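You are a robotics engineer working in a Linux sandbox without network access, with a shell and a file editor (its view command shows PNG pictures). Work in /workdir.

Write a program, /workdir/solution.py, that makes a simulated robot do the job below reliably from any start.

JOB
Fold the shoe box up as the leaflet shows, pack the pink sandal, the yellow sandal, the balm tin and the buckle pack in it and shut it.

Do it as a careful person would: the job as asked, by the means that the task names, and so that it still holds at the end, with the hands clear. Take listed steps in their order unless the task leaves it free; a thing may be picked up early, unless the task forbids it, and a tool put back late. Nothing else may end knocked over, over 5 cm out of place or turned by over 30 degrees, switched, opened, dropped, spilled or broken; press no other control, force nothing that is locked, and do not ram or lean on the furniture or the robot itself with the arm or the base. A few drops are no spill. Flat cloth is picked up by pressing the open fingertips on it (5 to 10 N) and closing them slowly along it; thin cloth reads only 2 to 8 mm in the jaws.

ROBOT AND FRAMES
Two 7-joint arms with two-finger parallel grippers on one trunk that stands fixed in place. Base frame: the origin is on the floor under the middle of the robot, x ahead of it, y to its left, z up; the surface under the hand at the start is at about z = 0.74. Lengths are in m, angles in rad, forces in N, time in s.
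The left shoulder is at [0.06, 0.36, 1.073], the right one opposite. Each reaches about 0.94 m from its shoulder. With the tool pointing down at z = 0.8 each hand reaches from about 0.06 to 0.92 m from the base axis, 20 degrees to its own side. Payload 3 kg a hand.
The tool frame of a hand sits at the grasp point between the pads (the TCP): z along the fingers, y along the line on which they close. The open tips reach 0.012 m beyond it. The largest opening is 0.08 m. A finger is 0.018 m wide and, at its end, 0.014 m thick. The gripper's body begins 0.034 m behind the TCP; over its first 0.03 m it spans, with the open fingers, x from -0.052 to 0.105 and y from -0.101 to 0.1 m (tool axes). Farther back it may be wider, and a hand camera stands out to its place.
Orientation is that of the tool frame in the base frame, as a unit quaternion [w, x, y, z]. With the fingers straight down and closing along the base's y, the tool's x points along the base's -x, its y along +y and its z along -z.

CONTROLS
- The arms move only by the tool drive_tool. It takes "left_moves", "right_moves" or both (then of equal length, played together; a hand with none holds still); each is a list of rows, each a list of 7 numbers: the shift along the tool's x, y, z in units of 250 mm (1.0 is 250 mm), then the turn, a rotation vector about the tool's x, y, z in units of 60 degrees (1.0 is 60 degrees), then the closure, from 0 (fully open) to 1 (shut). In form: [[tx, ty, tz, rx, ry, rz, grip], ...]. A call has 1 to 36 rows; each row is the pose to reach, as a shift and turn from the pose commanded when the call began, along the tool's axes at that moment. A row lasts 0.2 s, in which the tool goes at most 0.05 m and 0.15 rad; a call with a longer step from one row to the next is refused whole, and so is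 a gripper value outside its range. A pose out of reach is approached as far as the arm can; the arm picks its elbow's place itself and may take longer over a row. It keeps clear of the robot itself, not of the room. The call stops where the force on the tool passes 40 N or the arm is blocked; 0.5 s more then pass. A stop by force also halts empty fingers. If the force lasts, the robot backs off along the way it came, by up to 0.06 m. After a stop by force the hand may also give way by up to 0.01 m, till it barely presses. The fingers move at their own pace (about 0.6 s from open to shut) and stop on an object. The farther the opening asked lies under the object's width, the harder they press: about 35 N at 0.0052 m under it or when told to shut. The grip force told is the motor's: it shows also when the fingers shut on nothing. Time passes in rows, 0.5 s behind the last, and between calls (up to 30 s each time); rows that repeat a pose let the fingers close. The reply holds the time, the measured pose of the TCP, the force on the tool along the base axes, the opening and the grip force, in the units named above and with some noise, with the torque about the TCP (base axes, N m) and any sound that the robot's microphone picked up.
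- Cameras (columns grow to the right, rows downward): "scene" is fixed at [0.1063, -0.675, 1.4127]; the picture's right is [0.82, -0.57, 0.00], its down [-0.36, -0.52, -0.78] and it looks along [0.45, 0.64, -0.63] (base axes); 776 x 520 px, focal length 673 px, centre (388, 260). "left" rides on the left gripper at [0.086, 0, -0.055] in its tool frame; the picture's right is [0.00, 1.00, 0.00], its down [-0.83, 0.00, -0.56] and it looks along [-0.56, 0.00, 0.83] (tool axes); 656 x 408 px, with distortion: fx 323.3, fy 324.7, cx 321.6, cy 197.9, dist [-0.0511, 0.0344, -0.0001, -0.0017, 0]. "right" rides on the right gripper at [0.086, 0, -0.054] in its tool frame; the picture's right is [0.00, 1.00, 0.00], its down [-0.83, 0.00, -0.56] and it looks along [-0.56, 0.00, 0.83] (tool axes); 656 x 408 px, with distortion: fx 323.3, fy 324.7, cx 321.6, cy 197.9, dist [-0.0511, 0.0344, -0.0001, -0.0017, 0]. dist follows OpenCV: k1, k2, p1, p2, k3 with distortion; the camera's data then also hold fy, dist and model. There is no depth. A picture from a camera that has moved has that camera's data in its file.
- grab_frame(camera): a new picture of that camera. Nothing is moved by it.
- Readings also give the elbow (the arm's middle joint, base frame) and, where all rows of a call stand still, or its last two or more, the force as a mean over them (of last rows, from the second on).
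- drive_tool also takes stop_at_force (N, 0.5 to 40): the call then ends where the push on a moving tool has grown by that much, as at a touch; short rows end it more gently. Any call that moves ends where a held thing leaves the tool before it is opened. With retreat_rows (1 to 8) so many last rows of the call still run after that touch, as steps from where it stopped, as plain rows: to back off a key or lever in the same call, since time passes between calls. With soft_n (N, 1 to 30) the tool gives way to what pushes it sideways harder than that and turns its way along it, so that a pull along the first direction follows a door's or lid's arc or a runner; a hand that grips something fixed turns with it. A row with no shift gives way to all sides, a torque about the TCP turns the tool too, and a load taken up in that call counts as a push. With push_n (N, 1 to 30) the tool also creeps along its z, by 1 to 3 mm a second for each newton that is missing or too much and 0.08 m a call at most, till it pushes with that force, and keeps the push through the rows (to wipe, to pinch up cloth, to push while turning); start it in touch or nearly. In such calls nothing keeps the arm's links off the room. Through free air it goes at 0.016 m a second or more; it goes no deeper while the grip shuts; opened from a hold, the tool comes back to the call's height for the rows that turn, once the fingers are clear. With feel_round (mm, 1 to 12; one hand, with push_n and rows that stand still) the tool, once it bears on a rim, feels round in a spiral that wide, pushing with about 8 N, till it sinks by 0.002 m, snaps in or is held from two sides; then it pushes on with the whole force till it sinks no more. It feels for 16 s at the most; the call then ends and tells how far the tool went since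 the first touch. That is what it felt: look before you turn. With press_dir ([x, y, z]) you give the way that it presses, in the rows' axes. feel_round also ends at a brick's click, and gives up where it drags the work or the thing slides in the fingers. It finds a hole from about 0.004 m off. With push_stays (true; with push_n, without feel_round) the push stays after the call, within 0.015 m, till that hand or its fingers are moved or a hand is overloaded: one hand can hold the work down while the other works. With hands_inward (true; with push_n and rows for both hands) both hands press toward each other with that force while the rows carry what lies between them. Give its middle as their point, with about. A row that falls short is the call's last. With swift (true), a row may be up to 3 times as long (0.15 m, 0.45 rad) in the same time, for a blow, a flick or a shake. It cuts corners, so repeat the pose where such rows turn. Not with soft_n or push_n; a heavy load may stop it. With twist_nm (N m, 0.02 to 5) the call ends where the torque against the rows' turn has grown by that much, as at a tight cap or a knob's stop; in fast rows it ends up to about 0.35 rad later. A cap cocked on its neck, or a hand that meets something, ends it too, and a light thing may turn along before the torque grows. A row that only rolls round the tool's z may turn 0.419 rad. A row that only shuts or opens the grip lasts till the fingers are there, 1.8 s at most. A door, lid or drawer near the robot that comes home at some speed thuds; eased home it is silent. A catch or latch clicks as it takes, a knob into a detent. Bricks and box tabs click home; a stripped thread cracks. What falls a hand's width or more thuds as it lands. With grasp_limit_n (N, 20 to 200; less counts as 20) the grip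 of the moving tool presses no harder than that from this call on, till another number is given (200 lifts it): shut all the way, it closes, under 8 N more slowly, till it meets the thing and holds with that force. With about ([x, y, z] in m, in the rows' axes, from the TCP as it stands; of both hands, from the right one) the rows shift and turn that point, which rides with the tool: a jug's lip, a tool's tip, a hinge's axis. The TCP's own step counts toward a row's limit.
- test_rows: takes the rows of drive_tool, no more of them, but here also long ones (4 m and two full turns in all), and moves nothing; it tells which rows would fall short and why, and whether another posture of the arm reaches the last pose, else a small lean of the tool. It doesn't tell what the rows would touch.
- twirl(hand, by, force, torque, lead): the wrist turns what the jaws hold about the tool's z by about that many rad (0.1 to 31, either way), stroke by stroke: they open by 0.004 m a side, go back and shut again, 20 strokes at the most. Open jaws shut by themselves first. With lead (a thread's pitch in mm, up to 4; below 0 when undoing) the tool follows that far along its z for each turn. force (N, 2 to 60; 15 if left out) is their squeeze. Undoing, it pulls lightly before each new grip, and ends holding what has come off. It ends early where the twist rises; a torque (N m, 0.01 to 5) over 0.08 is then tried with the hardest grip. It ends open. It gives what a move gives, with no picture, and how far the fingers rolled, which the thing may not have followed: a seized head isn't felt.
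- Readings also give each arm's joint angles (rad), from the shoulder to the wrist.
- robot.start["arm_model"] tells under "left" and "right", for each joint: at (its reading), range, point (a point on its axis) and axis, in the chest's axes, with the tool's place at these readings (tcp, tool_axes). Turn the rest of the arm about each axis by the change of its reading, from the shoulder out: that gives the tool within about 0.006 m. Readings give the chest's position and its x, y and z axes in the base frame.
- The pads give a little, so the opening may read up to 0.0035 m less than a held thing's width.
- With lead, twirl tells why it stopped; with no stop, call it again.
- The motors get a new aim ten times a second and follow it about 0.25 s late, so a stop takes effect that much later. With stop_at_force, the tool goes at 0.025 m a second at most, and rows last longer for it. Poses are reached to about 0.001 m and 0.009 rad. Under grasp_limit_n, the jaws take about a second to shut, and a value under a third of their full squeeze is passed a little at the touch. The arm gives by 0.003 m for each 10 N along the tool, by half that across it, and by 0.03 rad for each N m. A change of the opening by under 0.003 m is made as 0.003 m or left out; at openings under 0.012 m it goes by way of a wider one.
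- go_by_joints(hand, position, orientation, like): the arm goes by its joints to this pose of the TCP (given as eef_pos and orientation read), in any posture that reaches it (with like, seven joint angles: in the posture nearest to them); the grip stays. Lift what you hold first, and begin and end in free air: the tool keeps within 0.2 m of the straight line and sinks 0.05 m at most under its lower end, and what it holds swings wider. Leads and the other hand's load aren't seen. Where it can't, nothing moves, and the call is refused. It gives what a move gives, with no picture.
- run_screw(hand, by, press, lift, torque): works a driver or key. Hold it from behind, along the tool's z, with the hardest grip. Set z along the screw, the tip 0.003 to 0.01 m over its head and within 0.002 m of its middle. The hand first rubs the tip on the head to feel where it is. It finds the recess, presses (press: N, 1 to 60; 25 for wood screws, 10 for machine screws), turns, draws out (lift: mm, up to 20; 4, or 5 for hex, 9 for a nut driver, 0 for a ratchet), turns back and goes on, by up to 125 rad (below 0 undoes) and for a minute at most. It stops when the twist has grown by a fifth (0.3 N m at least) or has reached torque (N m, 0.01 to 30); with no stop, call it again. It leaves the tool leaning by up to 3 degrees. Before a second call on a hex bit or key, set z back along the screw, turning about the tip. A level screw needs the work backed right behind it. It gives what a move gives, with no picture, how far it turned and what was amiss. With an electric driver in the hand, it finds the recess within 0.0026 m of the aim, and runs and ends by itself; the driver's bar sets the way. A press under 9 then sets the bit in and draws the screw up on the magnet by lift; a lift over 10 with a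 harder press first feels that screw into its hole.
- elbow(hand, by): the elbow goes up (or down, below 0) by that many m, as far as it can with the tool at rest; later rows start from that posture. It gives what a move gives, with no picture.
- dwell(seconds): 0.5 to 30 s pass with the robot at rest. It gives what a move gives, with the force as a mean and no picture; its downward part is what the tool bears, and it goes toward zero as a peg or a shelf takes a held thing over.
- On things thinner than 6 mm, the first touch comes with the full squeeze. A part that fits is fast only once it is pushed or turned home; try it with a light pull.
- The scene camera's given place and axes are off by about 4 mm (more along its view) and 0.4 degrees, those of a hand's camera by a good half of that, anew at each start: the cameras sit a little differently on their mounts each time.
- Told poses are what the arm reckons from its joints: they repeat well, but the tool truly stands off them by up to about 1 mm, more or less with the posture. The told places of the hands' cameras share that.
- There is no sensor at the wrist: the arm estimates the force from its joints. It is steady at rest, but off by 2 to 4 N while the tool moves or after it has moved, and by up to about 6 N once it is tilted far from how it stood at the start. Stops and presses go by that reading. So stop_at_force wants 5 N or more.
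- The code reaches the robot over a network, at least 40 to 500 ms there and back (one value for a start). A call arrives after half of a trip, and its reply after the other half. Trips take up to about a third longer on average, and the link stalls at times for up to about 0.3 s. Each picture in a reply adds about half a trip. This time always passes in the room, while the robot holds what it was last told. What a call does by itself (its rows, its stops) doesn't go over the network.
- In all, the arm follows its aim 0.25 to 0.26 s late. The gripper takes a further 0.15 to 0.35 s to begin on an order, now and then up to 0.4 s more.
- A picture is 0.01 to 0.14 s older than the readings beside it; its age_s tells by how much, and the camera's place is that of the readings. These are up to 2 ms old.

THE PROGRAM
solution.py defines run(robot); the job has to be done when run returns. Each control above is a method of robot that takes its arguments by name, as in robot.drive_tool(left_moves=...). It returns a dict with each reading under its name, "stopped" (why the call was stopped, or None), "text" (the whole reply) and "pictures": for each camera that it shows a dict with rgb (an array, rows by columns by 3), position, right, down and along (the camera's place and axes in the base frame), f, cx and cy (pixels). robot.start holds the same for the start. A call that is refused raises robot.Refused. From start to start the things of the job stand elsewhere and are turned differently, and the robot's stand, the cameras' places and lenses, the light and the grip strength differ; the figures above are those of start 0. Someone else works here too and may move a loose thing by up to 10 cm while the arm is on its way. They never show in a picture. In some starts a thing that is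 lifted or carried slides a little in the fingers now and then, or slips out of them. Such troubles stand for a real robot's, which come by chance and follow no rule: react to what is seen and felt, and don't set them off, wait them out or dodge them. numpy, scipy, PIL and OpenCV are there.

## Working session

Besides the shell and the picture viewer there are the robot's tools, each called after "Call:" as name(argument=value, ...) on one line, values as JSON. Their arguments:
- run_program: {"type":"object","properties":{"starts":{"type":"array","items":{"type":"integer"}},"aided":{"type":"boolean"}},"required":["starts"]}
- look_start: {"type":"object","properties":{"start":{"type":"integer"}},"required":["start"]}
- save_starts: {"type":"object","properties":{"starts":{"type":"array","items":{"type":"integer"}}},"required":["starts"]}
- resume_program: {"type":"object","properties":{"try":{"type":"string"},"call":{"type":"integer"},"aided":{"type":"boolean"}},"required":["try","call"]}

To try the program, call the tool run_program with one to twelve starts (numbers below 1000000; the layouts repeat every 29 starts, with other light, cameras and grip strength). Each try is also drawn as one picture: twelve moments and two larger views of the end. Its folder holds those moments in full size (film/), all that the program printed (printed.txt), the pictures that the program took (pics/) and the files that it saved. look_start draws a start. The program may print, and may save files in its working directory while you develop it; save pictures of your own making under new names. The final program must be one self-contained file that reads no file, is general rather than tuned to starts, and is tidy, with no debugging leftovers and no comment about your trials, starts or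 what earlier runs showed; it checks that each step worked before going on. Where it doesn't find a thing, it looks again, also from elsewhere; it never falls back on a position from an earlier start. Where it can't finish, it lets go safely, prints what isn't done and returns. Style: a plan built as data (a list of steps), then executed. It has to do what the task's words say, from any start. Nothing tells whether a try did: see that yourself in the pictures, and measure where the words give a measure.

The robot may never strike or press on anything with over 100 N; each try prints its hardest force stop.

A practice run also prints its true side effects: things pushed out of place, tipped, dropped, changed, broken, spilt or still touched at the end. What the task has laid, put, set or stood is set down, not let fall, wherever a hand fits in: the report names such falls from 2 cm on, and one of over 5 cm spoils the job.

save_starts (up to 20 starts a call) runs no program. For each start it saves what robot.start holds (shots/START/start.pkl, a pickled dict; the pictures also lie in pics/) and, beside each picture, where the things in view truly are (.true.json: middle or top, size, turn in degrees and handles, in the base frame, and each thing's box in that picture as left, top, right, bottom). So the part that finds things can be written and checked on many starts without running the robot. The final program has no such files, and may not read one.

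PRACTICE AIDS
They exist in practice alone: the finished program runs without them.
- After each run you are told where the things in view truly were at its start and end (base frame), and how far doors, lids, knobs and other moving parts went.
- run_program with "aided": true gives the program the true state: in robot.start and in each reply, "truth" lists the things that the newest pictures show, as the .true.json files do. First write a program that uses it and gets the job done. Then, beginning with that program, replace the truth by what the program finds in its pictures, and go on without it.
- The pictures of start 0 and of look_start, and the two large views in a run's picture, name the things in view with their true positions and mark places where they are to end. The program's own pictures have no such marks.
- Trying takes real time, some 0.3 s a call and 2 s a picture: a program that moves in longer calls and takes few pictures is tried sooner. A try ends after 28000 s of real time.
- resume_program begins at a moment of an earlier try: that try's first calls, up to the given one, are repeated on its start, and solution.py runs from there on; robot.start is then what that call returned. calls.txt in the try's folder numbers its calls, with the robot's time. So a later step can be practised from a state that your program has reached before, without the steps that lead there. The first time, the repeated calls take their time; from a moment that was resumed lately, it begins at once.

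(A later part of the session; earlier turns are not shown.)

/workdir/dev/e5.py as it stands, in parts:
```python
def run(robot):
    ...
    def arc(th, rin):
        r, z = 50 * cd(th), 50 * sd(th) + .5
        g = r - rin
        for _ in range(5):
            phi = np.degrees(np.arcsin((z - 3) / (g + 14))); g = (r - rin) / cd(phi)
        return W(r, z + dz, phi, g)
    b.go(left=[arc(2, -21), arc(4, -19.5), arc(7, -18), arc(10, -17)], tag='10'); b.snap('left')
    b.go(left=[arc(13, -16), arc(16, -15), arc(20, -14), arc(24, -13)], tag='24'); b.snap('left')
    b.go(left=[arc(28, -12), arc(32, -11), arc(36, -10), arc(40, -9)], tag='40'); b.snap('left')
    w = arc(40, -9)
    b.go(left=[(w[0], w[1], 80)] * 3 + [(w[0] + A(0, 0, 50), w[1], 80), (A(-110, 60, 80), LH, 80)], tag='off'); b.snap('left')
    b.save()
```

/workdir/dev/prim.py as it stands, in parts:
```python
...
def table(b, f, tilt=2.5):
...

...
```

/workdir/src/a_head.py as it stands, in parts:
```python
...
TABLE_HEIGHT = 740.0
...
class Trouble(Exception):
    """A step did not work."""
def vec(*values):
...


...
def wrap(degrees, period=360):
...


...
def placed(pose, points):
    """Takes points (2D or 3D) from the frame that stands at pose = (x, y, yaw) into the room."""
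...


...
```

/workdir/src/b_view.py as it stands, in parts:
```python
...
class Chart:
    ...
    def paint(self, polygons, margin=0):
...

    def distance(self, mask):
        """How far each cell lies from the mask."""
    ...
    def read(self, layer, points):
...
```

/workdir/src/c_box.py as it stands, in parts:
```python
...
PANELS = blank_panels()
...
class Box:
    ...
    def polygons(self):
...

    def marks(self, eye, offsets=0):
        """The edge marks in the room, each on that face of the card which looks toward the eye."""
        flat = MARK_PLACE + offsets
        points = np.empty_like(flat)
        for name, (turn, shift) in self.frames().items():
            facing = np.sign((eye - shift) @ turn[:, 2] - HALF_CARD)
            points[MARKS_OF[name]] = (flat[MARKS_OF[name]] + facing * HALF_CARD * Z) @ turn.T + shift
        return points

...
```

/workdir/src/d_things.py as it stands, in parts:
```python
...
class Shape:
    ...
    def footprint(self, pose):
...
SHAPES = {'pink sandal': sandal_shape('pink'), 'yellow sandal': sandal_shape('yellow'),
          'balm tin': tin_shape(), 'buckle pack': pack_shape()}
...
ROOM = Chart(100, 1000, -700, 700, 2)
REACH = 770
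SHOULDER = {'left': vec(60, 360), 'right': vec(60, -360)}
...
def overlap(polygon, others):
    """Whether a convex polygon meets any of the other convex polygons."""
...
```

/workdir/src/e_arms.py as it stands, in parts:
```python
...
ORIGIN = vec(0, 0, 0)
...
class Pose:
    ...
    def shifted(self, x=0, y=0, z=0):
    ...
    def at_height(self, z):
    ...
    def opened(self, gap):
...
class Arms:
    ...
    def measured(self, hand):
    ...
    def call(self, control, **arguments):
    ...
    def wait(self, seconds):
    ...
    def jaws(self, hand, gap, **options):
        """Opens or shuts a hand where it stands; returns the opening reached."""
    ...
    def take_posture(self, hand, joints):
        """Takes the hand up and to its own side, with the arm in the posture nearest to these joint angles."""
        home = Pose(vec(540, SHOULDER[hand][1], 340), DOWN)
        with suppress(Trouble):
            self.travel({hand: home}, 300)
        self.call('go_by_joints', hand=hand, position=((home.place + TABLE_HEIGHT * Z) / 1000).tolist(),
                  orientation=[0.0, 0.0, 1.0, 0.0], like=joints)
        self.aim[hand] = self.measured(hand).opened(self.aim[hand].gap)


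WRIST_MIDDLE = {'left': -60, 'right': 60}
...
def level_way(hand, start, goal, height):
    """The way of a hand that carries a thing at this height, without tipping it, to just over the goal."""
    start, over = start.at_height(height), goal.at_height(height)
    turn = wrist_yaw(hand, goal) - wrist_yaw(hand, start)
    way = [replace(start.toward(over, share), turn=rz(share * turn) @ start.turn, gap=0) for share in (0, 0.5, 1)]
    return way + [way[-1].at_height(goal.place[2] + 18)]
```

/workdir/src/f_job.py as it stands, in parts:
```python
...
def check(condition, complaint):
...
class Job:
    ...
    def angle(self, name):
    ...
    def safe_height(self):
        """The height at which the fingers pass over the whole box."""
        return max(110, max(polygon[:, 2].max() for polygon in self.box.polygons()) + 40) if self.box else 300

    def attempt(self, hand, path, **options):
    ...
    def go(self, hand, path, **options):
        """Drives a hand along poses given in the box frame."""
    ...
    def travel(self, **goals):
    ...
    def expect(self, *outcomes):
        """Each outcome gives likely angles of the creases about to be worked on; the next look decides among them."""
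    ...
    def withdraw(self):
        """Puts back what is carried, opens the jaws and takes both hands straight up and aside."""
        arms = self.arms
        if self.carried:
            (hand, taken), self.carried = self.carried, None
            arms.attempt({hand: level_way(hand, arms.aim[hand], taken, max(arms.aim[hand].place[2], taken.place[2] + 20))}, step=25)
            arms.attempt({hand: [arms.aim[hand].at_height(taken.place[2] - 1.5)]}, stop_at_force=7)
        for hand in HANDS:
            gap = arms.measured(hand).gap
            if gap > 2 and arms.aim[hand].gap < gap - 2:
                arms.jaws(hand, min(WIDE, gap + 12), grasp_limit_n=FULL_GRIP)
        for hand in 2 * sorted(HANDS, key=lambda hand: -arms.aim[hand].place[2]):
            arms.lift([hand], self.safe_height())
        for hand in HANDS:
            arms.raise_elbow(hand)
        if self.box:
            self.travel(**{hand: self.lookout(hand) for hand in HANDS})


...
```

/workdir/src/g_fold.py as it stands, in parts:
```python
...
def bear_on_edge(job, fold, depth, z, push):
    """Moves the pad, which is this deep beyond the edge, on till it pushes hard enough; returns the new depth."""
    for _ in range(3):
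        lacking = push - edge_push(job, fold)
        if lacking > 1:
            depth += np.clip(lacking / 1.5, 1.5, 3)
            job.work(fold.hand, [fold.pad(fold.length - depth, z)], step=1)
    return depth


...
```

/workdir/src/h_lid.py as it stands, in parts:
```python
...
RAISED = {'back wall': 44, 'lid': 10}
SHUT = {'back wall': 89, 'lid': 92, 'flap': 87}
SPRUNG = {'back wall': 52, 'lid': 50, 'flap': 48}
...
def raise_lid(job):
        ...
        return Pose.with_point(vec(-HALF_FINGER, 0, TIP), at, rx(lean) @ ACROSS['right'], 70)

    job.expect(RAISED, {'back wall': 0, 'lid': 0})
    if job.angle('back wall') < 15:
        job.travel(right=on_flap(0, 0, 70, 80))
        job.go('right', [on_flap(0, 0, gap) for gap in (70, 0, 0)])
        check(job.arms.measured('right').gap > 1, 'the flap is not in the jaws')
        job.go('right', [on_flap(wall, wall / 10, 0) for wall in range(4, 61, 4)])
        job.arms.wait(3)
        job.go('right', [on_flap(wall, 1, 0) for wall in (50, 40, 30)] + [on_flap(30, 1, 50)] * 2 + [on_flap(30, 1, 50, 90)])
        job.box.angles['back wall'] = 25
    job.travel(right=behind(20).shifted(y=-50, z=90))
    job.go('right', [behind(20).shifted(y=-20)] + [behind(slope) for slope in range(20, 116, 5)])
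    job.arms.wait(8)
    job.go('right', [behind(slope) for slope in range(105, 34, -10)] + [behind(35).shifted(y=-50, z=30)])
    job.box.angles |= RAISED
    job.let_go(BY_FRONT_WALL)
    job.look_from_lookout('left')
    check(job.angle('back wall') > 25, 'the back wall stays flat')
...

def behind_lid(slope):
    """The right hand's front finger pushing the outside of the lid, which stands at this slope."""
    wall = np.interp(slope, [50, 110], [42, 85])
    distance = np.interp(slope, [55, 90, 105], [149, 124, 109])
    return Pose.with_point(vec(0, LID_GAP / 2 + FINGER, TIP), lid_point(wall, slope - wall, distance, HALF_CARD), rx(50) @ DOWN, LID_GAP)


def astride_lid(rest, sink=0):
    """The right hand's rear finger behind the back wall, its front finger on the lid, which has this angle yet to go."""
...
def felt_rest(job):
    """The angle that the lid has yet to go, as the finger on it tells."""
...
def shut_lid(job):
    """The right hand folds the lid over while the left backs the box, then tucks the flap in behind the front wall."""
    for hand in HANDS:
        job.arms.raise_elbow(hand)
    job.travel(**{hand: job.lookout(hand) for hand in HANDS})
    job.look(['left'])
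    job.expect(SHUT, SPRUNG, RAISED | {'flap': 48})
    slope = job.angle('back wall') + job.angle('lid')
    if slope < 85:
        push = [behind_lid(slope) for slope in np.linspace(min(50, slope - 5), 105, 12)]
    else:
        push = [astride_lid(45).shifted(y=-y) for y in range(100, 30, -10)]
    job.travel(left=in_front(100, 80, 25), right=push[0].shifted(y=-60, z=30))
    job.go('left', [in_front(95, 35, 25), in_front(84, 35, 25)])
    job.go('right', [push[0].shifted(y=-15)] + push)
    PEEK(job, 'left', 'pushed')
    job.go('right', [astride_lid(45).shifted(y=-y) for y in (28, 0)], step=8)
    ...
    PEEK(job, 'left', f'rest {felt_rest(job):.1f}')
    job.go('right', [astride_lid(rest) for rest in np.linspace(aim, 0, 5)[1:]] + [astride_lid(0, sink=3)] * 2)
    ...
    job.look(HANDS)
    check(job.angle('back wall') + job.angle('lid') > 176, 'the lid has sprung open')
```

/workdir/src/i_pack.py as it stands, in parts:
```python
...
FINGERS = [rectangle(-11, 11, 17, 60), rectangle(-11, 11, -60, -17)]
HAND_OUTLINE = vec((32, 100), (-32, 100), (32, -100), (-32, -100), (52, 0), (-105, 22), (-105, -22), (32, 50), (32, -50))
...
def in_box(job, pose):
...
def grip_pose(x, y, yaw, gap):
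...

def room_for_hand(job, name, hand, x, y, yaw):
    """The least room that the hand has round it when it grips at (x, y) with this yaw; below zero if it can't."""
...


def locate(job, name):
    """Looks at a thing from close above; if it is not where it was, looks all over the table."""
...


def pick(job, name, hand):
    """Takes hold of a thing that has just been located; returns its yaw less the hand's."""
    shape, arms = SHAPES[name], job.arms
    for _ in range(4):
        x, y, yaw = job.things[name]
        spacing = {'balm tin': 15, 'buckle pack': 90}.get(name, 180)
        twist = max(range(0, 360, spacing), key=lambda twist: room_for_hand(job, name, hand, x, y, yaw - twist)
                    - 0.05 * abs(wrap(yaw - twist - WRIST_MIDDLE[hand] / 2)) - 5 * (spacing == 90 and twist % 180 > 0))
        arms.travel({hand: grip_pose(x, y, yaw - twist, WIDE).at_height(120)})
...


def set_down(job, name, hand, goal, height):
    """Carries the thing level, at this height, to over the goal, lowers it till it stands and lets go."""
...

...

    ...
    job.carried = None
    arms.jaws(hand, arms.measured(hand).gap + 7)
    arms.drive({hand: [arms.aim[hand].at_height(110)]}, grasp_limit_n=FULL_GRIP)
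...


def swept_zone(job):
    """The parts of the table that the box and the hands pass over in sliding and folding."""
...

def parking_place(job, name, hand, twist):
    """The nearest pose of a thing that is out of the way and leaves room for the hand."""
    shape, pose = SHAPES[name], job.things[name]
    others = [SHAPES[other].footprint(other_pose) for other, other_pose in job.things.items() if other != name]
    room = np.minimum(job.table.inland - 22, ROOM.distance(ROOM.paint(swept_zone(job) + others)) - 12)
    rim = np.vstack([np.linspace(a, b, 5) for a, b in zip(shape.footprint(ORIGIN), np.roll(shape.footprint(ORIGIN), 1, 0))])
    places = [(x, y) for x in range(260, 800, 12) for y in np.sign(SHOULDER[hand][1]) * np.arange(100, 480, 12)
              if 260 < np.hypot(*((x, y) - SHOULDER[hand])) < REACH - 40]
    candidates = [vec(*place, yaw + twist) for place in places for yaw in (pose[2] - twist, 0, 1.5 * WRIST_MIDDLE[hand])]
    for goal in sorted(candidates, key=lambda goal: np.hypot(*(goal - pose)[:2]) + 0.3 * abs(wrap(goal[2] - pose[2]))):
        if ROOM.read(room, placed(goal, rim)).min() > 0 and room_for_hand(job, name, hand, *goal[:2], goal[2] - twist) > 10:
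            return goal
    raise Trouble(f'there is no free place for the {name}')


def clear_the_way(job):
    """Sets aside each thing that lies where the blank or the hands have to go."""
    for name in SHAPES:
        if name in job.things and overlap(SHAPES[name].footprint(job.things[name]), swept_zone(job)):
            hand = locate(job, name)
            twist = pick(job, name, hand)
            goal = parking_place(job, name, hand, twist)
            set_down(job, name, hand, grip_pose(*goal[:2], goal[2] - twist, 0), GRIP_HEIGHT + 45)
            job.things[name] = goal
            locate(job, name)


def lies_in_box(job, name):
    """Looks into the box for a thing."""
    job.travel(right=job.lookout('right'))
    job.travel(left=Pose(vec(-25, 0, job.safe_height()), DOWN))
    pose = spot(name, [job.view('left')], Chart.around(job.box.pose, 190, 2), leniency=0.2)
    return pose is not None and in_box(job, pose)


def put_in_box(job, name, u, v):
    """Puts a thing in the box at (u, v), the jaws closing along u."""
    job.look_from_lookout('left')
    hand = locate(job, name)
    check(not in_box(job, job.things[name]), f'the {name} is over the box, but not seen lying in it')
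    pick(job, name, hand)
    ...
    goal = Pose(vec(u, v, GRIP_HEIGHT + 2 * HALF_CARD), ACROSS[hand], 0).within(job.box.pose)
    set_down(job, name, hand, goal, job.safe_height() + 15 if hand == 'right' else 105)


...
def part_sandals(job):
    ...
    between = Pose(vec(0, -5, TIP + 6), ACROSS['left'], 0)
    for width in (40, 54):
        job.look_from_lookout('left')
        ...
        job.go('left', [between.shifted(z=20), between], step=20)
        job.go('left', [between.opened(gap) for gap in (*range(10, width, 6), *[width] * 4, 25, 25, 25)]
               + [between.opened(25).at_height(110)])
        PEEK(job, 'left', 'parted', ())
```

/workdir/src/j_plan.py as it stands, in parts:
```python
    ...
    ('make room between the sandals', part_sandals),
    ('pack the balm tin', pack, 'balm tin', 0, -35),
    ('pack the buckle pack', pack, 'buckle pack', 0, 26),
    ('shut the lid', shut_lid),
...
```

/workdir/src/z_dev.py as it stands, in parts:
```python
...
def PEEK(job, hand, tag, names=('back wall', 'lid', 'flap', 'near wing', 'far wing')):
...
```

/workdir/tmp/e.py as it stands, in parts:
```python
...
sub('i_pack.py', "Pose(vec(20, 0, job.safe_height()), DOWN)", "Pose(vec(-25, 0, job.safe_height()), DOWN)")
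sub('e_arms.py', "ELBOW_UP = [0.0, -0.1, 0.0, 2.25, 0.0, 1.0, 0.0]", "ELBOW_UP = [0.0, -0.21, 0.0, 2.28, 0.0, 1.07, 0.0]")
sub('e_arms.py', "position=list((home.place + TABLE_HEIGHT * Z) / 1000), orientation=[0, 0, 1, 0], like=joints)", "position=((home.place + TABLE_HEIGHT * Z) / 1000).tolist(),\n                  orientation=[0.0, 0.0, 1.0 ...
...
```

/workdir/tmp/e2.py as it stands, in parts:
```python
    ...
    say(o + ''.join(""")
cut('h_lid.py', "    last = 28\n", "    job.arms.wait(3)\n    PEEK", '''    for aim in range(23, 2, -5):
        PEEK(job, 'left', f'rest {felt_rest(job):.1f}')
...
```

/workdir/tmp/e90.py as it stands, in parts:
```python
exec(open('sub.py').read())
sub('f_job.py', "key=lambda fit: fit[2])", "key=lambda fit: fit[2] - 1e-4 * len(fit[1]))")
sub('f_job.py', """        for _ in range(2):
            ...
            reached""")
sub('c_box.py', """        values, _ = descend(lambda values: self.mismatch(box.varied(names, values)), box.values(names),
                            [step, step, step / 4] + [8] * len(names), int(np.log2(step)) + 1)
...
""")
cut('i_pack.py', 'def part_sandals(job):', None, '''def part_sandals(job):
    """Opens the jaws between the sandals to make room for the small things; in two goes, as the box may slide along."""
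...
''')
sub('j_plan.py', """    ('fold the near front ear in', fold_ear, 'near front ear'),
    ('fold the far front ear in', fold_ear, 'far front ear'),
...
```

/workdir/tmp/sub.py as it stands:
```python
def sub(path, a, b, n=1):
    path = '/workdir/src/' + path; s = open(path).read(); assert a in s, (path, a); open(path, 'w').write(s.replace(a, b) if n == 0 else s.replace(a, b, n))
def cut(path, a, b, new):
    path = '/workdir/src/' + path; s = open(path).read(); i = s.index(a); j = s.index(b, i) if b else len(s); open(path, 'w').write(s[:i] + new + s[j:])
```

View /workdir/tmp/a.png

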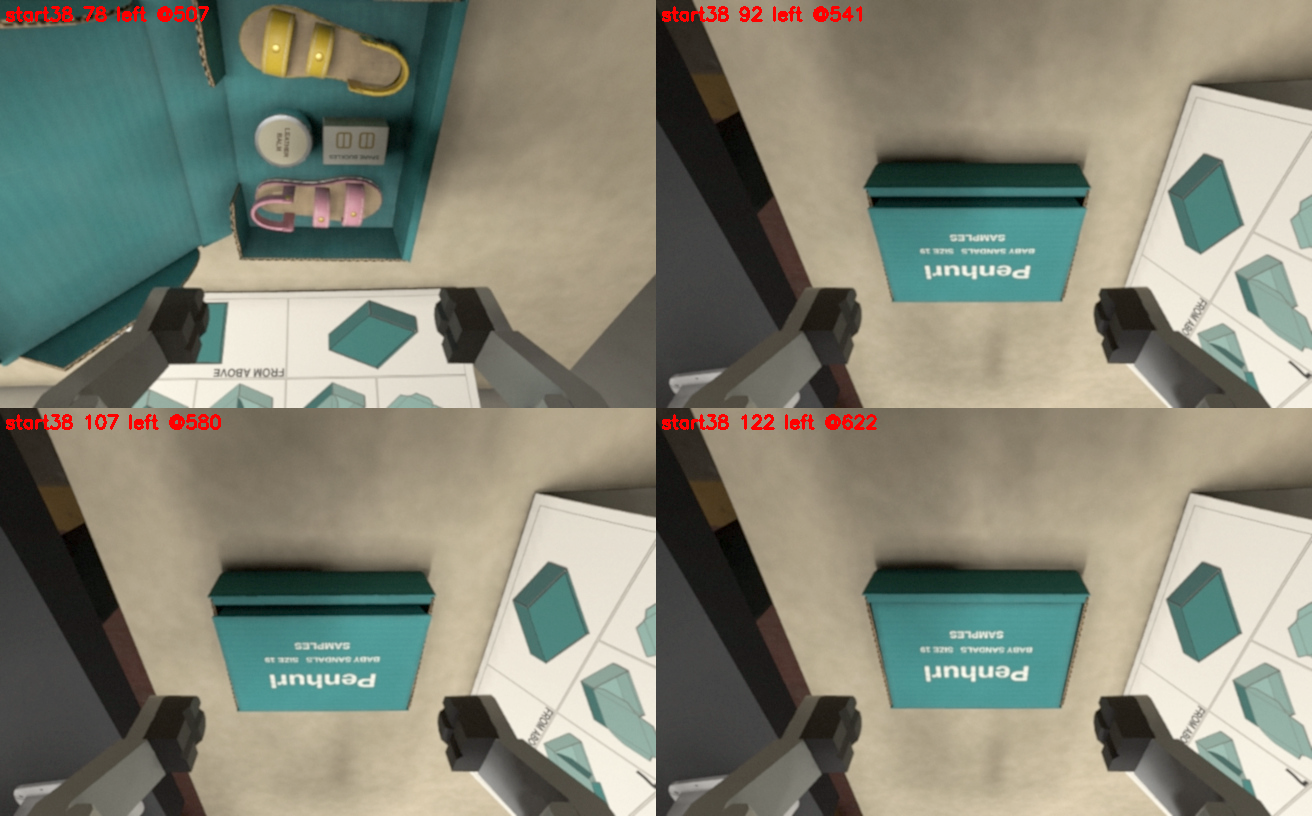

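```bash
cd /workdir/tmp; cat > e91.py <<'E'
exec(open('sub.py').read())
sub('f_job.py', '''        return max(110, max(polygon[:, 2].max() for polygon in self.box.polygons()) + 40) if self.box else 300
''', '''        return max(110, self.box.top() + 40) if self.box else 300

    def carry_height(self):
        """The height at which a thing in the jaws passes over the whole box."""
        return max(65, self.box.top() + 55)
''')
sub('c_box.py', '''    def marks(self, eye, offsets=0):''', '''    def top(self):
        return max(polygon[:, 2].max() for polygon in self.polygons())

    def marks(self, eye, offsets=0):''')
sub('f_job.py', "max(arms.aim[hand].place[2], taken.place[2] + 20))}, step=25)", "self.carry_height())}, step=25)")
sub('e_arms.py', '''        with suppress(Trouble):
            self.travel({hand: home}, 300)
        self.call('go_by_joints', hand=hand, position=((home.place + TABLE_HEIGHT * Z) / 1000).tolist(),
                  orientation=[0.0, 0.0, 1.0, 0.0], like=joints)
        self.aim[hand] = self.measured(hand).opened(self.aim[hand].gap)
''', '''        for shift in (0, 20, -20):
            with suppress(Trouble):
                self.travel({hand: home.shifted(x=shift)}, 300)
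            with suppress(Trouble):
                self.call('go_by_joints', hand=hand, position=((home.place + TABLE_HEIGHT * Z) / 1000).tolist(),
                          orientation=[0.0, 0.0, 1.0, 0.0], like=joints)
                self.aim[hand] = self.measured(hand).opened(self.aim[hand].gap)
                return
        raise Trouble(f'the {hand} arm finds no way to its posture')
''')
sub('e_arms.py', "    return way + [way[-1].at_height(goal.place[2] + 18)]", "    return way + [way[-1].at_height(goal.place[2] + 34)]")
cut('i_pack.py', 'def room_for_hand(', 'def locate(', '''def headroom(job):
    """A chart of how far the hand's body would be from the leaflet and from a raised lid."""
    lid = ROOM.paint([polygon for polygon in job.box.polygons() if polygon[:, 2].max() > 58])
    return np.minimum(job.table.room, ROOM.distance(lid) - ROOM.distance(~lid))


def room_for_hand(job, room, name, hand, x, y, yaw):
    """The least room that the hand has round it when it grips at (x, y) with this yaw; below zero if it can't."""
    if abs(wrap(yaw - WRIST_MIDDLE[hand])) > 125:
        return -100
    others = [SHAPES[other].footprint(pose) for other, pose in job.things.items() if other != name]
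    walls = [placed(job.box.pose, PANELS['floor'].outline)] if job.locked else []
    crowded = any(overlap(placed((x, y, yaw), finger), others + walls) for finger in FINGERS)
    return ROOM.read(room, placed((x, y, yaw), HAND_OUTLINE)).min().clip(max=30) - 35 * crowded


''')
sub('i_pack.py', "    shape, arms = SHAPES[name], job.arms\n", "    shape, arms, room = SHAPES[name], job.arms, headroom(job)\n")
sub('i_pack.py', "room_for_hand(job, name, hand, x, y, yaw - twist)\n                    - 0.05 * abs(wrap(yaw - twist - WRIST_MIDDLE[hand] / 2)) - 5 * (spacing == 90 and twist % 180 > 0))",
 "room_for_hand(job, room, name, hand, x, y, yaw - twist)\n                    - 0.05 * abs(wrap(yaw - twist - WRIST_MIDDLE[hand] / 2)) - 20 * by_its_ends(name, twist))")
sub('i_pack.py', "def locate(", '''def by_its_ends(name, twist):
    return name == 'buckle pack' and twist % 180 > 0


def locate(''')
sub('i_pack.py', "arms.jaws(hand, arms.measured(hand).gap + 7)", "arms.jaws(hand, arms.measured(hand).gap + 5.5)")
cut('i_pack.py', 'def parking_place(', 'def lies_in_box(', '''def parking_place(job, name, hand, twist):
    """The nearest pose of a thing that is out of the way and leaves room for the hand, now and when it comes back."""
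    shape, pose, room = SHAPES[name], job.things[name], headroom(job)
    others = [SHAPES[other].footprint(other_pose) for other, other_pose in job.things.items() if other != name]
    free = np.minimum(job.table.inland - 22, ROOM.distance(ROOM.paint(swept_zone(job) + others)) - 12)
    rim = np.vstack([np.linspace(a, b, 5) for a, b in zip(shape.footprint(ORIGIN), np.roll(shape.footprint(ORIGIN), 1, 0))])
    places = [(x, y) for x in range(260, 800, 12) for y in np.sign(SHOULDER[hand][1]) * np.arange(100, 480, 12)
              if 260 < np.hypot(*((x, y) - SHOULDER[hand])) < REACH - 40]
    candidates = [vec(*place, yaw + twist) for place in places for yaw in (pose[2] - twist, 0, 1.5 * WRIST_MIDDLE[hand])]

    def can_grip(goal, twist):
        return room_for_hand(job, room, name, hand, *goal[:2], goal[2] - twist) > 10

    for goal in sorted(candidates, key=lambda goal: np.hypot(*(goal - pose)[:2]) + 0.3 * abs(wrap(goal[2] - pose[2]))):
        if ROOM.read(free, placed(goal, rim)).min() > 0 and can_grip(goal, twist):
            if not by_its_ends(name, twist) or can_grip(goal, 0) or can_grip(goal, 180):
                return goal
    raise Trouble(f'there is no free place for the {name}')


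def set_aside(job, name, hand, twist):
    goal = parking_place(job, name, hand, twist)
    set_down(job, name, hand, grip_pose(*goal[:2], goal[2] - twist, 0), job.carry_height())
    job.things[name] = goal


def clear_the_way(job):
    """Sets aside each thing that lies where the blank or the hands have to go."""
    for name in SHAPES:
        if name in job.things and overlap(SHAPES[name].footprint(job.things[name]), swept_zone(job)):
            hand = locate(job, name)
            set_aside(job, name, hand, pick(job, name, hand))
            locate(job, name)


def take_for_packing(job, name):
    """Picks a thing up by its narrow side; if the hand only gets at its ends, moves it to a better place first."""
    for _ in range(3):
        hand = locate(job, name)
        check(not in_box(job, job.things[name]), f'the {name} is over the box, but not seen lying in it')
        twist = pick(job, name, hand)
        if not by_its_ends(name, twist):
            return hand
        set_aside(job, name, hand, twist)
    raise Trouble(f'the {name} cannot be taken by its narrow side')


''')
sub('i_pack.py', '''    hand = locate(job, name)
    check(not in_box(job, job.things[name]), f'the {name} is over the box, but not seen lying in it')
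    pick(job, name, hand)
    if hand''', '''    hand = take_for_packing(job, name)
    if hand''')
sub('i_pack.py', "job.safe_height() + 15 if hand == 'right' else 105)", "job.carry_height() if hand == 'right' else 105)")
sub('i_pack.py', "for width in (40, 54):", "for width in (40, 52):")
sub('i_pack.py', '''        job.go('left', [between.opened(gap) for gap in (*range(10, width, 6), *[width] * 4, 25, 25, 25)]
               + [between.opened(25).at_height(110)])
''', '''        for _ in range(3):
            gaps = np.arange(job.arms.measured('left').gap + 4, width, 4)
            if not job.attempt('left', [between.opened(gap) for gap in (*gaps, *[width] * 4)]):
                break
        check(job.arms.measured('left').gap > width - 3, 'the sandals do not give way')
        job.go('left', [between.opened(25)] * 3 + [between.opened(25).at_height(110)])
''')
sub('j_plan.py', "'balm tin', 0, -35)", "'balm tin', 0, -25)")
sub('j_plan.py', "'buckle pack', 0, 26)", "'buckle pack', 0, 31)")
sub('h_lid.py', '''    job.expect(SHUT, SPRUNG, RAISED | {'flap': 48})
    slope = job.angle('back wall') + job.angle('lid')
''', '''    check(job.angle('back wall') > 25, 'the back wall lies flat')
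    job.expect(SHUT, SPRUNG, RAISED | {'flap': 48})
    slope = job.angle('back wall') + job.angle('lid')
''')
sub('h_lid.py', '''    job.arms.wait(3)
    PEEK(job, 'left', f'rest {felt_rest(job):.1f}')
''', '''    for _ in range(5):
        job.arms.wait(3)
        PEEK(job, 'left', f'rest {felt_rest(job):.1f}')
        if felt_rest(job) < 1.5:
            break
        job.go('right', [astride_lid(7)] * 2 + [astride_lid(0, sink=6)] * 2)
    seated = felt_rest(job) < 1.5
''')
sub('h_lid.py', '''    check(job.angle('back wall') + job.angle('lid') > 176, 'the lid has sprung open')''', '''    check(seated, 'the lid rests on something')
    check(job.angle('back wall') + job.angle('lid') > 176, 'the lid has sprung open')''')
E
python3 e91.py; cd ..; ./build.py peek=1; for d in runs/088_* runs/089_*; do grep -E "peek[0-9]+ rest" $d/notes.txt | tail -1 | awk '{printf "%s ", $4}'; done; echo; for d in runs/088_* runs/089_*; do grep -E "look[0-9]+ .*lid=" $d/notes.txt | tail -1 | grep -o -E "(bw|lid)=[-0-9()]+" | tr '\n' ' '; echo -n "| "; done
```

```text
-0.5 1.7 -1.7 -2.0 2.6 -2.4 -2.0 -2.4 -1.9 -0.8 -1.2 -2.6 -2.2 -2.2 -3.3 -2.2 -2.8 -1.9 -1.1 -1.9 -2.4 
bw=89 lid=88(93) | bw=88 lid=90(90) | bw=89 lid=93(94) | bw=89 lid=89(94) | bw=88(87) lid=90(90) | bw=90 lid=88(95) | | bw=90 lid=88(94) | bw=89 lid=93(95) | bw=90 lid=88(95) | bw=89 lid=92(93) | bw=90 lid=92(94) | bw=89 lid=93(95) | bw=88 lid=94(94) | bw=-1 lid=-3(8) | bw=90 lid=93(95) | bw=90 lid=92(95) | bw=90 lid=93(95) | bw=88 lid=93(94) | bw=89 lid=88(94) | bw=90 lid=93(94) | bw=89 lid=92(95) | 
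```

```bash
cd /workdir/tmp; cat > e92.py <<'E'
exec(open('sub.py').read())
sub('h_lid.py', "felt_rest(job) < 1.5", "felt_rest(job) < SEATED", 0)
sub('h_lid.py', "\n\n\ndef behind_lid(", "\nSEATED = 0.7    # with less than this, the lid lies flush with the walls\n\n\ndef behind_lid(")
sub('h_lid.py', "> 176, 'the lid has", "> 173, 'the lid has")
E
python3 e92.py; cd ..; ./build.py peek=1
```

```text
(no output)
```

Call:
run_program(starts=[39,49,51,52,53,54,56,57,26,38], aided=true)

```text
start 39: the program ran to its end; ended at 1171 s after 600 calls; force stops 0; side effects: none; picture: runs/090_start39/film.png
truly, at the start (base frame, m): shoe box middle [0.586, 0.103, 0.741], turned 156.0 degrees; pink sandal middle [0.842, 0.347, 0.76], turned -110.0 degrees; shoe box inside top [0.585, 0.102, 0.743], turned 156.0 degrees; yellow sandal middle [0.531, -0.304, 0.76], turned -78.0 degrees; balm tin middle [0.609, 0.344, 0.75], turned 147.0 degrees; buckle pack middle [0.729, -0.199, 0.751], turned -44.0 degrees; shoe box right front ear middle [0.51, 0.255, 0.741], turned to -0.0 degrees (shut 90.0, open 0.0); shoe box right side middle [0.466, 0.157, 0.741], turned to 0.0 degrees (shut 90.0, open 0.0); shoe box front wall middle [0.629, 0.2, 0.741], turned to -0.0 degrees (shut 90.0, open 0.0); shoe box left lid wing middle [0.611, -0.138, 0.741], turned to 0.0 degrees (shut 90.0, open 0.0); shoe box wall top middle [0.641, 0.226, 0.741], turned to -0.0 degrees (shut 90.0, open 0.0); shoe box inner wall middle [0.652, 0.251, 0.741], turned to -0.0 degrees (shut 90.0, open 0.0); shoe box left back ear middle [0.663, -0.047, 0.741], turned to 0.0 degrees (shut 90.0, open 0.0); shoe box right back ear middle [0.423, 0.06, 0.741], turned to 0.0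 degrees (shut 90.0, open 0.0); shoe box lid middle [0.502, -0.086, 0.741], turned to 0.0 degrees (shut 90.0, open 0.0); shoe box lid flap middle [0.463, -0.174, 0.741], turned to 0.0 degrees (shut 90.0, open 0.0)
truly, at the end (base frame, m): shoe box inside top [0.601, 0.075, 0.743], turned 179.0 degrees; shoe box wall top middle [0.603, 0.155, 0.791], turned to 81.0 degrees (shut 90.0, open 0.0); shoe box front wall middle [0.603, 0.158, 0.766], turned to 89.5 degrees (shut 90.0, open 0.0); shoe box inner wall middle [0.603, 0.151, 0.768], turned to 98.0 degrees (shut 90.0, open 0.0); shoe box lid flap middle [0.603, 0.147, 0.766], turned to 85.7 degrees (shut 90.0, open 0.0); shoe box lid middle [0.601, 0.069, 0.788], turned to 94.1 degrees (shut 90.0, open 0.0); shoe box left lid wing middle [0.7, 0.07, 0.769], turned to 98.2 degrees (shut 90.0, open 0.0); shoe box left side middle [0.708, 0.074, 0.766], turned to 89.9 degrees (shut 90.0, open 0.0); shoe box right lid wing middle [0.501, 0.074, 0.769], turned to 97.4 degrees (shut 90.0, open 0.0); shoe box right side middle [0.495, 0.079, 0.766], turned to 91.5 degrees (shut 90.0, open 0.0); shoe box back wall middle [0.599, -0.006, 0.766], turned to 87.6 degrees (shut 90.0, open 0.0); lock pin middle [0.589, -0.565, 0.774], turned -90.0 degrees; box leaflet middle [0.926, -0.003, 0.873], turned -94.0 degrees; pouring bush middle [0.543, -0.565, 0.779], turned -90.0 degrees; air vent middle [0.503, -0.565, 0.776], turned -90.0 degrees; guide pin middle [0.717, -0.565, 0.782], turned -90.0 degrees
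truly, parts that move: shoe box right front ear turns from 90 (shut) to 0 (open) degrees: -0 at the start, -68.6 to 138.6 on the way, 89.6 at the end; shoe box right side turns from 90 (shut) to 0 (open) degrees: 0 at the start, 0 to 159.3 on the way, 91.5 at the end; shoe box front wall turns from 90 (shut) to 0 (open) degrees: -0 at the start, -0 to 90.5 on the way, 89.5 at the end; shoe box left lid wing turns from 90 (shut) to 0 (open) degrees: 0 at the start, 0 to 165.1 on the way, 98.2 at the end; shoe box wall top turns from 90 (shut) to 0 (open) degrees: -0 at the start, -0.1 to 97.6 on the way, 81 at the end; shoe box inner wall turns from 90 (shut) to 0 (open) degrees: -0 at the start, -0 to 110.3 on the way, 98 at the end; shoe box left back ear turns from 90 (shut) to 0 (open) degrees: 0 at the start, -36.9 to 147.5 on the way, 89.4 at the end; shoe box right back ear turns from 90 (shut) to 0 (open) degrees: 0 at the start, -69 to 152 on the way, 89.5 at the end
solution.py:117: RuntimeWarning: overflow encountered in multiply
  return cv2.distanceTransform((mask == 0).astype(np.uint8), cv2.DIST_L2, 5) * self.cell
END in step 26, 1 troubles, 1375s real

start 49: the program ran to its end; ended at 1349 s after 676 calls; force stops 2, the hardest at 40 N; side effects: bx sandal yellow was dropped, not set down; yellow sandal was let fall 16 cm into its place; picture: runs/090_start49/film.png
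truly, at the start (base frame, m): shoe box middle [0.455, 0.005, 0.741], turned 148.0 degrees; pink sandal middle [0.447, 0.324, 0.76], turned -2.0 degrees; shoe box inside top [0.454, 0.004, 0.743], turned 148.0 degrees; yellow sandal middle [0.548, -0.317, 0.76], turned 159.0 degrees; balm tin middle [0.717, 0.249, 0.75], turned 19.0 degrees; buckle pack middle [0.57, -0.413, 0.751], turned 91.0 degrees; shoe box left back ear middle [0.51, -0.154, 0.741], turned to 0.0 degrees (shut 90.0, open 0.0); shoe box left lid wing middle [0.446, -0.237, 0.741], turned to 0.0 degrees (shut 90.0, open 0.0); shoe box left side middle [0.566, -0.064, 0.741], turned to 0.0 degrees (shut 90.0, open 0.0); shoe box back wall middle [0.399, -0.085, 0.741], turned to -0.0 degrees (shut 90.0, open 0.0); box leaflet middle [0.808, -0.042, 0.873], turned -98.0 degrees; shoe box lid middle [0.345, -0.171, 0.741], turned to -0.0 degrees (shut 90.0, open 0.0); shoe box left front ear middle [0.622, 0.027, 0.741], turned to -0.0 degrees (shut 90.0, open 0.0); shoe box inner wall middle [0.54, 0.142, 0.741], turned to -0.0 degrees (shut 90.0, open 0.0); shoe box wall top middle [0.525, 0.119, 0.741], turned to -0.0 degrees (shut 90.0, open 0.0); shoe box lid flap middle [0.294, -0.253, 0.741], turned to 0.0 degrees (shut 90.0, open 0.0)
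truly, at the end (base frame, m): shoe box middle [0.506, 0.048, 0.741], turned 179.0 degrees; pink sandal middle [0.559, 0.044, 0.763], turned -91.0 degrees; yellow sandal middle [0.526, -0.02, 0.768], turned -56.0 degrees; balm tin middle [0.714, 0.241, 0.75], turned 14.0 degrees; buckle pack middle [0.57, -0.413, 0.751], turned 91.0 degrees; shoe box lid flap middle [0.499, -0.219, 0.851], turned to 49.5 degrees (shut 90.0, open 0.0); shoe box lid middle [0.501, -0.147, 0.795], turned to 8.2 degrees (shut 90.0, open 0.0); shoe box wall top middle [0.508, 0.126, 0.791], turned to 79.8 degrees (shut 90.0, open 0.0); shoe box front wall middle [0.508, 0.129, 0.766], turned to 89.5 degrees (shut 90.0, open 0.0); shoe box inner wall middle [0.508, 0.122, 0.768], turned to 99.3 degrees (shut 90.0, open 0.0); shoe box right lid wing middle [0.402, -0.139, 0.813], turned to 98.3 degrees (shut 90.0, open 0.0); shoe box left lid wing middle [0.6, -0.144, 0.813], turned to 98.2 degrees (shut 90.0, open 0.0); shoe box left front ear middle [0.585, 0.124, 0.765], turned to 89.6 degrees (shut 90.0, open 0.0); shoe box right front ear middle [0.431, 0.128, 0.765], turned to 89.6 degrees (shut 90.0, open 0.0); shoe box back wall middle [0.503, -0.057, 0.75], turned to 20.2 degrees (shut 90.0, open 0.0); shoe box left side middle [0.612, 0.045, 0.766], turned to 91.1 degrees (shut 90.0, open 0.0)
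truly, parts that move: shoe box left back ear turns from 90 (shut) to 0 (open) degrees: 0 at the start, -53.1 to 149.4 on the way, 86.6 at the end; shoe box left lid wing turns from 90 (shut) to 0 (open) degrees: 0 at the start, 0 to 164.6 on the way, 98.2 at the end; shoe box left side turns from 90 (shut) to 0 (open) degrees: 0 at the start, 0 to 154.9 on the way, 91.1 at the end; shoe box back wall turns from 90 (shut) to 0 (open) degrees: -0 at the start, -9.9 to 43.2 on the way, 20.2 at the end; shoe box lid turns from 90 (shut) to 0 (open) degrees: -0 at the start, -0.3 to 24 on the way, 8.2 at the end; shoe box left front ear turns from 90 (shut) to 0 (open) degrees: -0 at the start, -52.7 to 143.7 on the way, 89.6 at the end; shoe box inner wall turns from 90 (shut) to 0 (open) degrees: -0 at the start, -0 to 111.5 on the way, 99.3 at the end; shoe box wall top turns from 90 (shut) to 0 (open) degrees: -0 at the start, -0.1 to 98.2 on the way, 79.8 at the end
solution.py:117: RuntimeWarning: overflow encountered in multiply
  return cv2.distanceTransform((mask == 0).astype(np.uint8), cv2.DIST_L2, 5) * self.cell
FAILED in step 24, 7 troubles, 1460s real

start 51: the program ran to its end; ended at 1028 s after 481 calls; force stops 6, the hardest at 55 N; side effects: bx sandal pink was dropped, not set down; pink sandal was let fall 16 cm into its place; picture: runs/090_start51/film.png
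truly, at the start (base frame, m): shoe box middle [0.608, 0.069, 0.741], turned -154.0 degrees; pink sandal middle [0.626, 0.398, 0.76], turned -164.0 degrees; shoe box inside top [0.608, 0.068, 0.743], turned -154.0 degrees; yellow sandal middle [0.517, -0.359, 0.76], turned -37.0 degrees; balm tin middle [0.799, 0.296, 0.75], turned -2.0 degrees; buckle pack middle [0.766, -0.342, 0.751], turned -41.0 degrees; shoe box right lid wing middle [0.591, -0.173, 0.741], turned to 0.0 degrees (shut 90.0, open 0.0); shoe box lid flap middle [0.741, -0.204, 0.741], turned to 0.0 degrees (shut 90.0, open 0.0); shoe box lid middle [0.698, -0.117, 0.741], turned to 0.0 degrees (shut 90.0, open 0.0); shoe box inner wall middle [0.537, 0.215, 0.741], turned to -0.0 degrees (shut 90.0, open 0.0); shoe box wall top middle [0.549, 0.19, 0.741], turned to -0.0 degrees (shut 90.0, open 0.0); shoe box front wall middle [0.561, 0.165, 0.741], turned to -0.0 degrees (shut 90.0, open 0.0); shoe box back wall middle [0.654, -0.026, 0.741], turned to -0.0 degrees (shut 90.0, open 0.0); shoe box right back ear middle [0.536, -0.083, 0.741], turned to 0.0 degrees (shut 90.0, open 0.0); shoe box left front ear middle [0.679, 0.223, 0.741], turned to -0.0 degrees (shut 90.0, open 0.0); shoe box left lid wing middle [0.808, -0.067, 0.741], turned to 0.0 degrees (shut 90.0, open 0.0)
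truly, at the end (base frame, m): shoe box middle [0.7, 0.093, 0.741], turned -174.0 degrees; pink sandal middle [0.707, 0.107, 0.763], turned 135.0 degrees; yellow sandal middle [0.632, 0.079, 0.763], turned 98.0 degrees; balm tin middle [0.799, 0.296, 0.75], turned -2.0 degrees; buckle pack middle [0.766, -0.342, 0.751], turned -41.0 degrees; shoe box lid flap middle [0.721, -0.12, 0.911], turned to 49.3 degrees (shut 90.0, open 0.0); shoe box lid middle [0.717, -0.074, 0.832], turned to 8.8 degrees (shut 90.0, open 0.0); shoe box wall top middle [0.693, 0.171, 0.791], turned to 81.0 degrees (shut 90.0, open 0.0); shoe box right lid wing middle [0.616, -0.072, 0.847], turned to 96.2 degrees (shut 90.0, open 0.0); shoe box left lid wing middle [0.814, -0.053, 0.847], turned to 99.5 degrees (shut 90.0, open 0.0); shoe box front wall middle [0.692, 0.174, 0.766], turned to 89.5 degrees (shut 90.0, open 0.0); shoe box inner wall middle [0.693, 0.167, 0.768], turned to 98.0 degrees (shut 90.0, open 0.0); shoe box right side middle [0.595, 0.083, 0.766], turned to 91.4 degrees (shut 90.0, open 0.0); shoe box back wall middle [0.71, -0.007, 0.758], turned to 41.0 degrees (shut 90.0, open 0.0); shoe box left side middle [0.806, 0.103, 0.766], turned to 90.1 degrees (shut 90.0, open 0.0); shoe box right back ear middle [0.63, 0.007, 0.765], turned to 88.6 degrees (shut 90.0, open 0.0)
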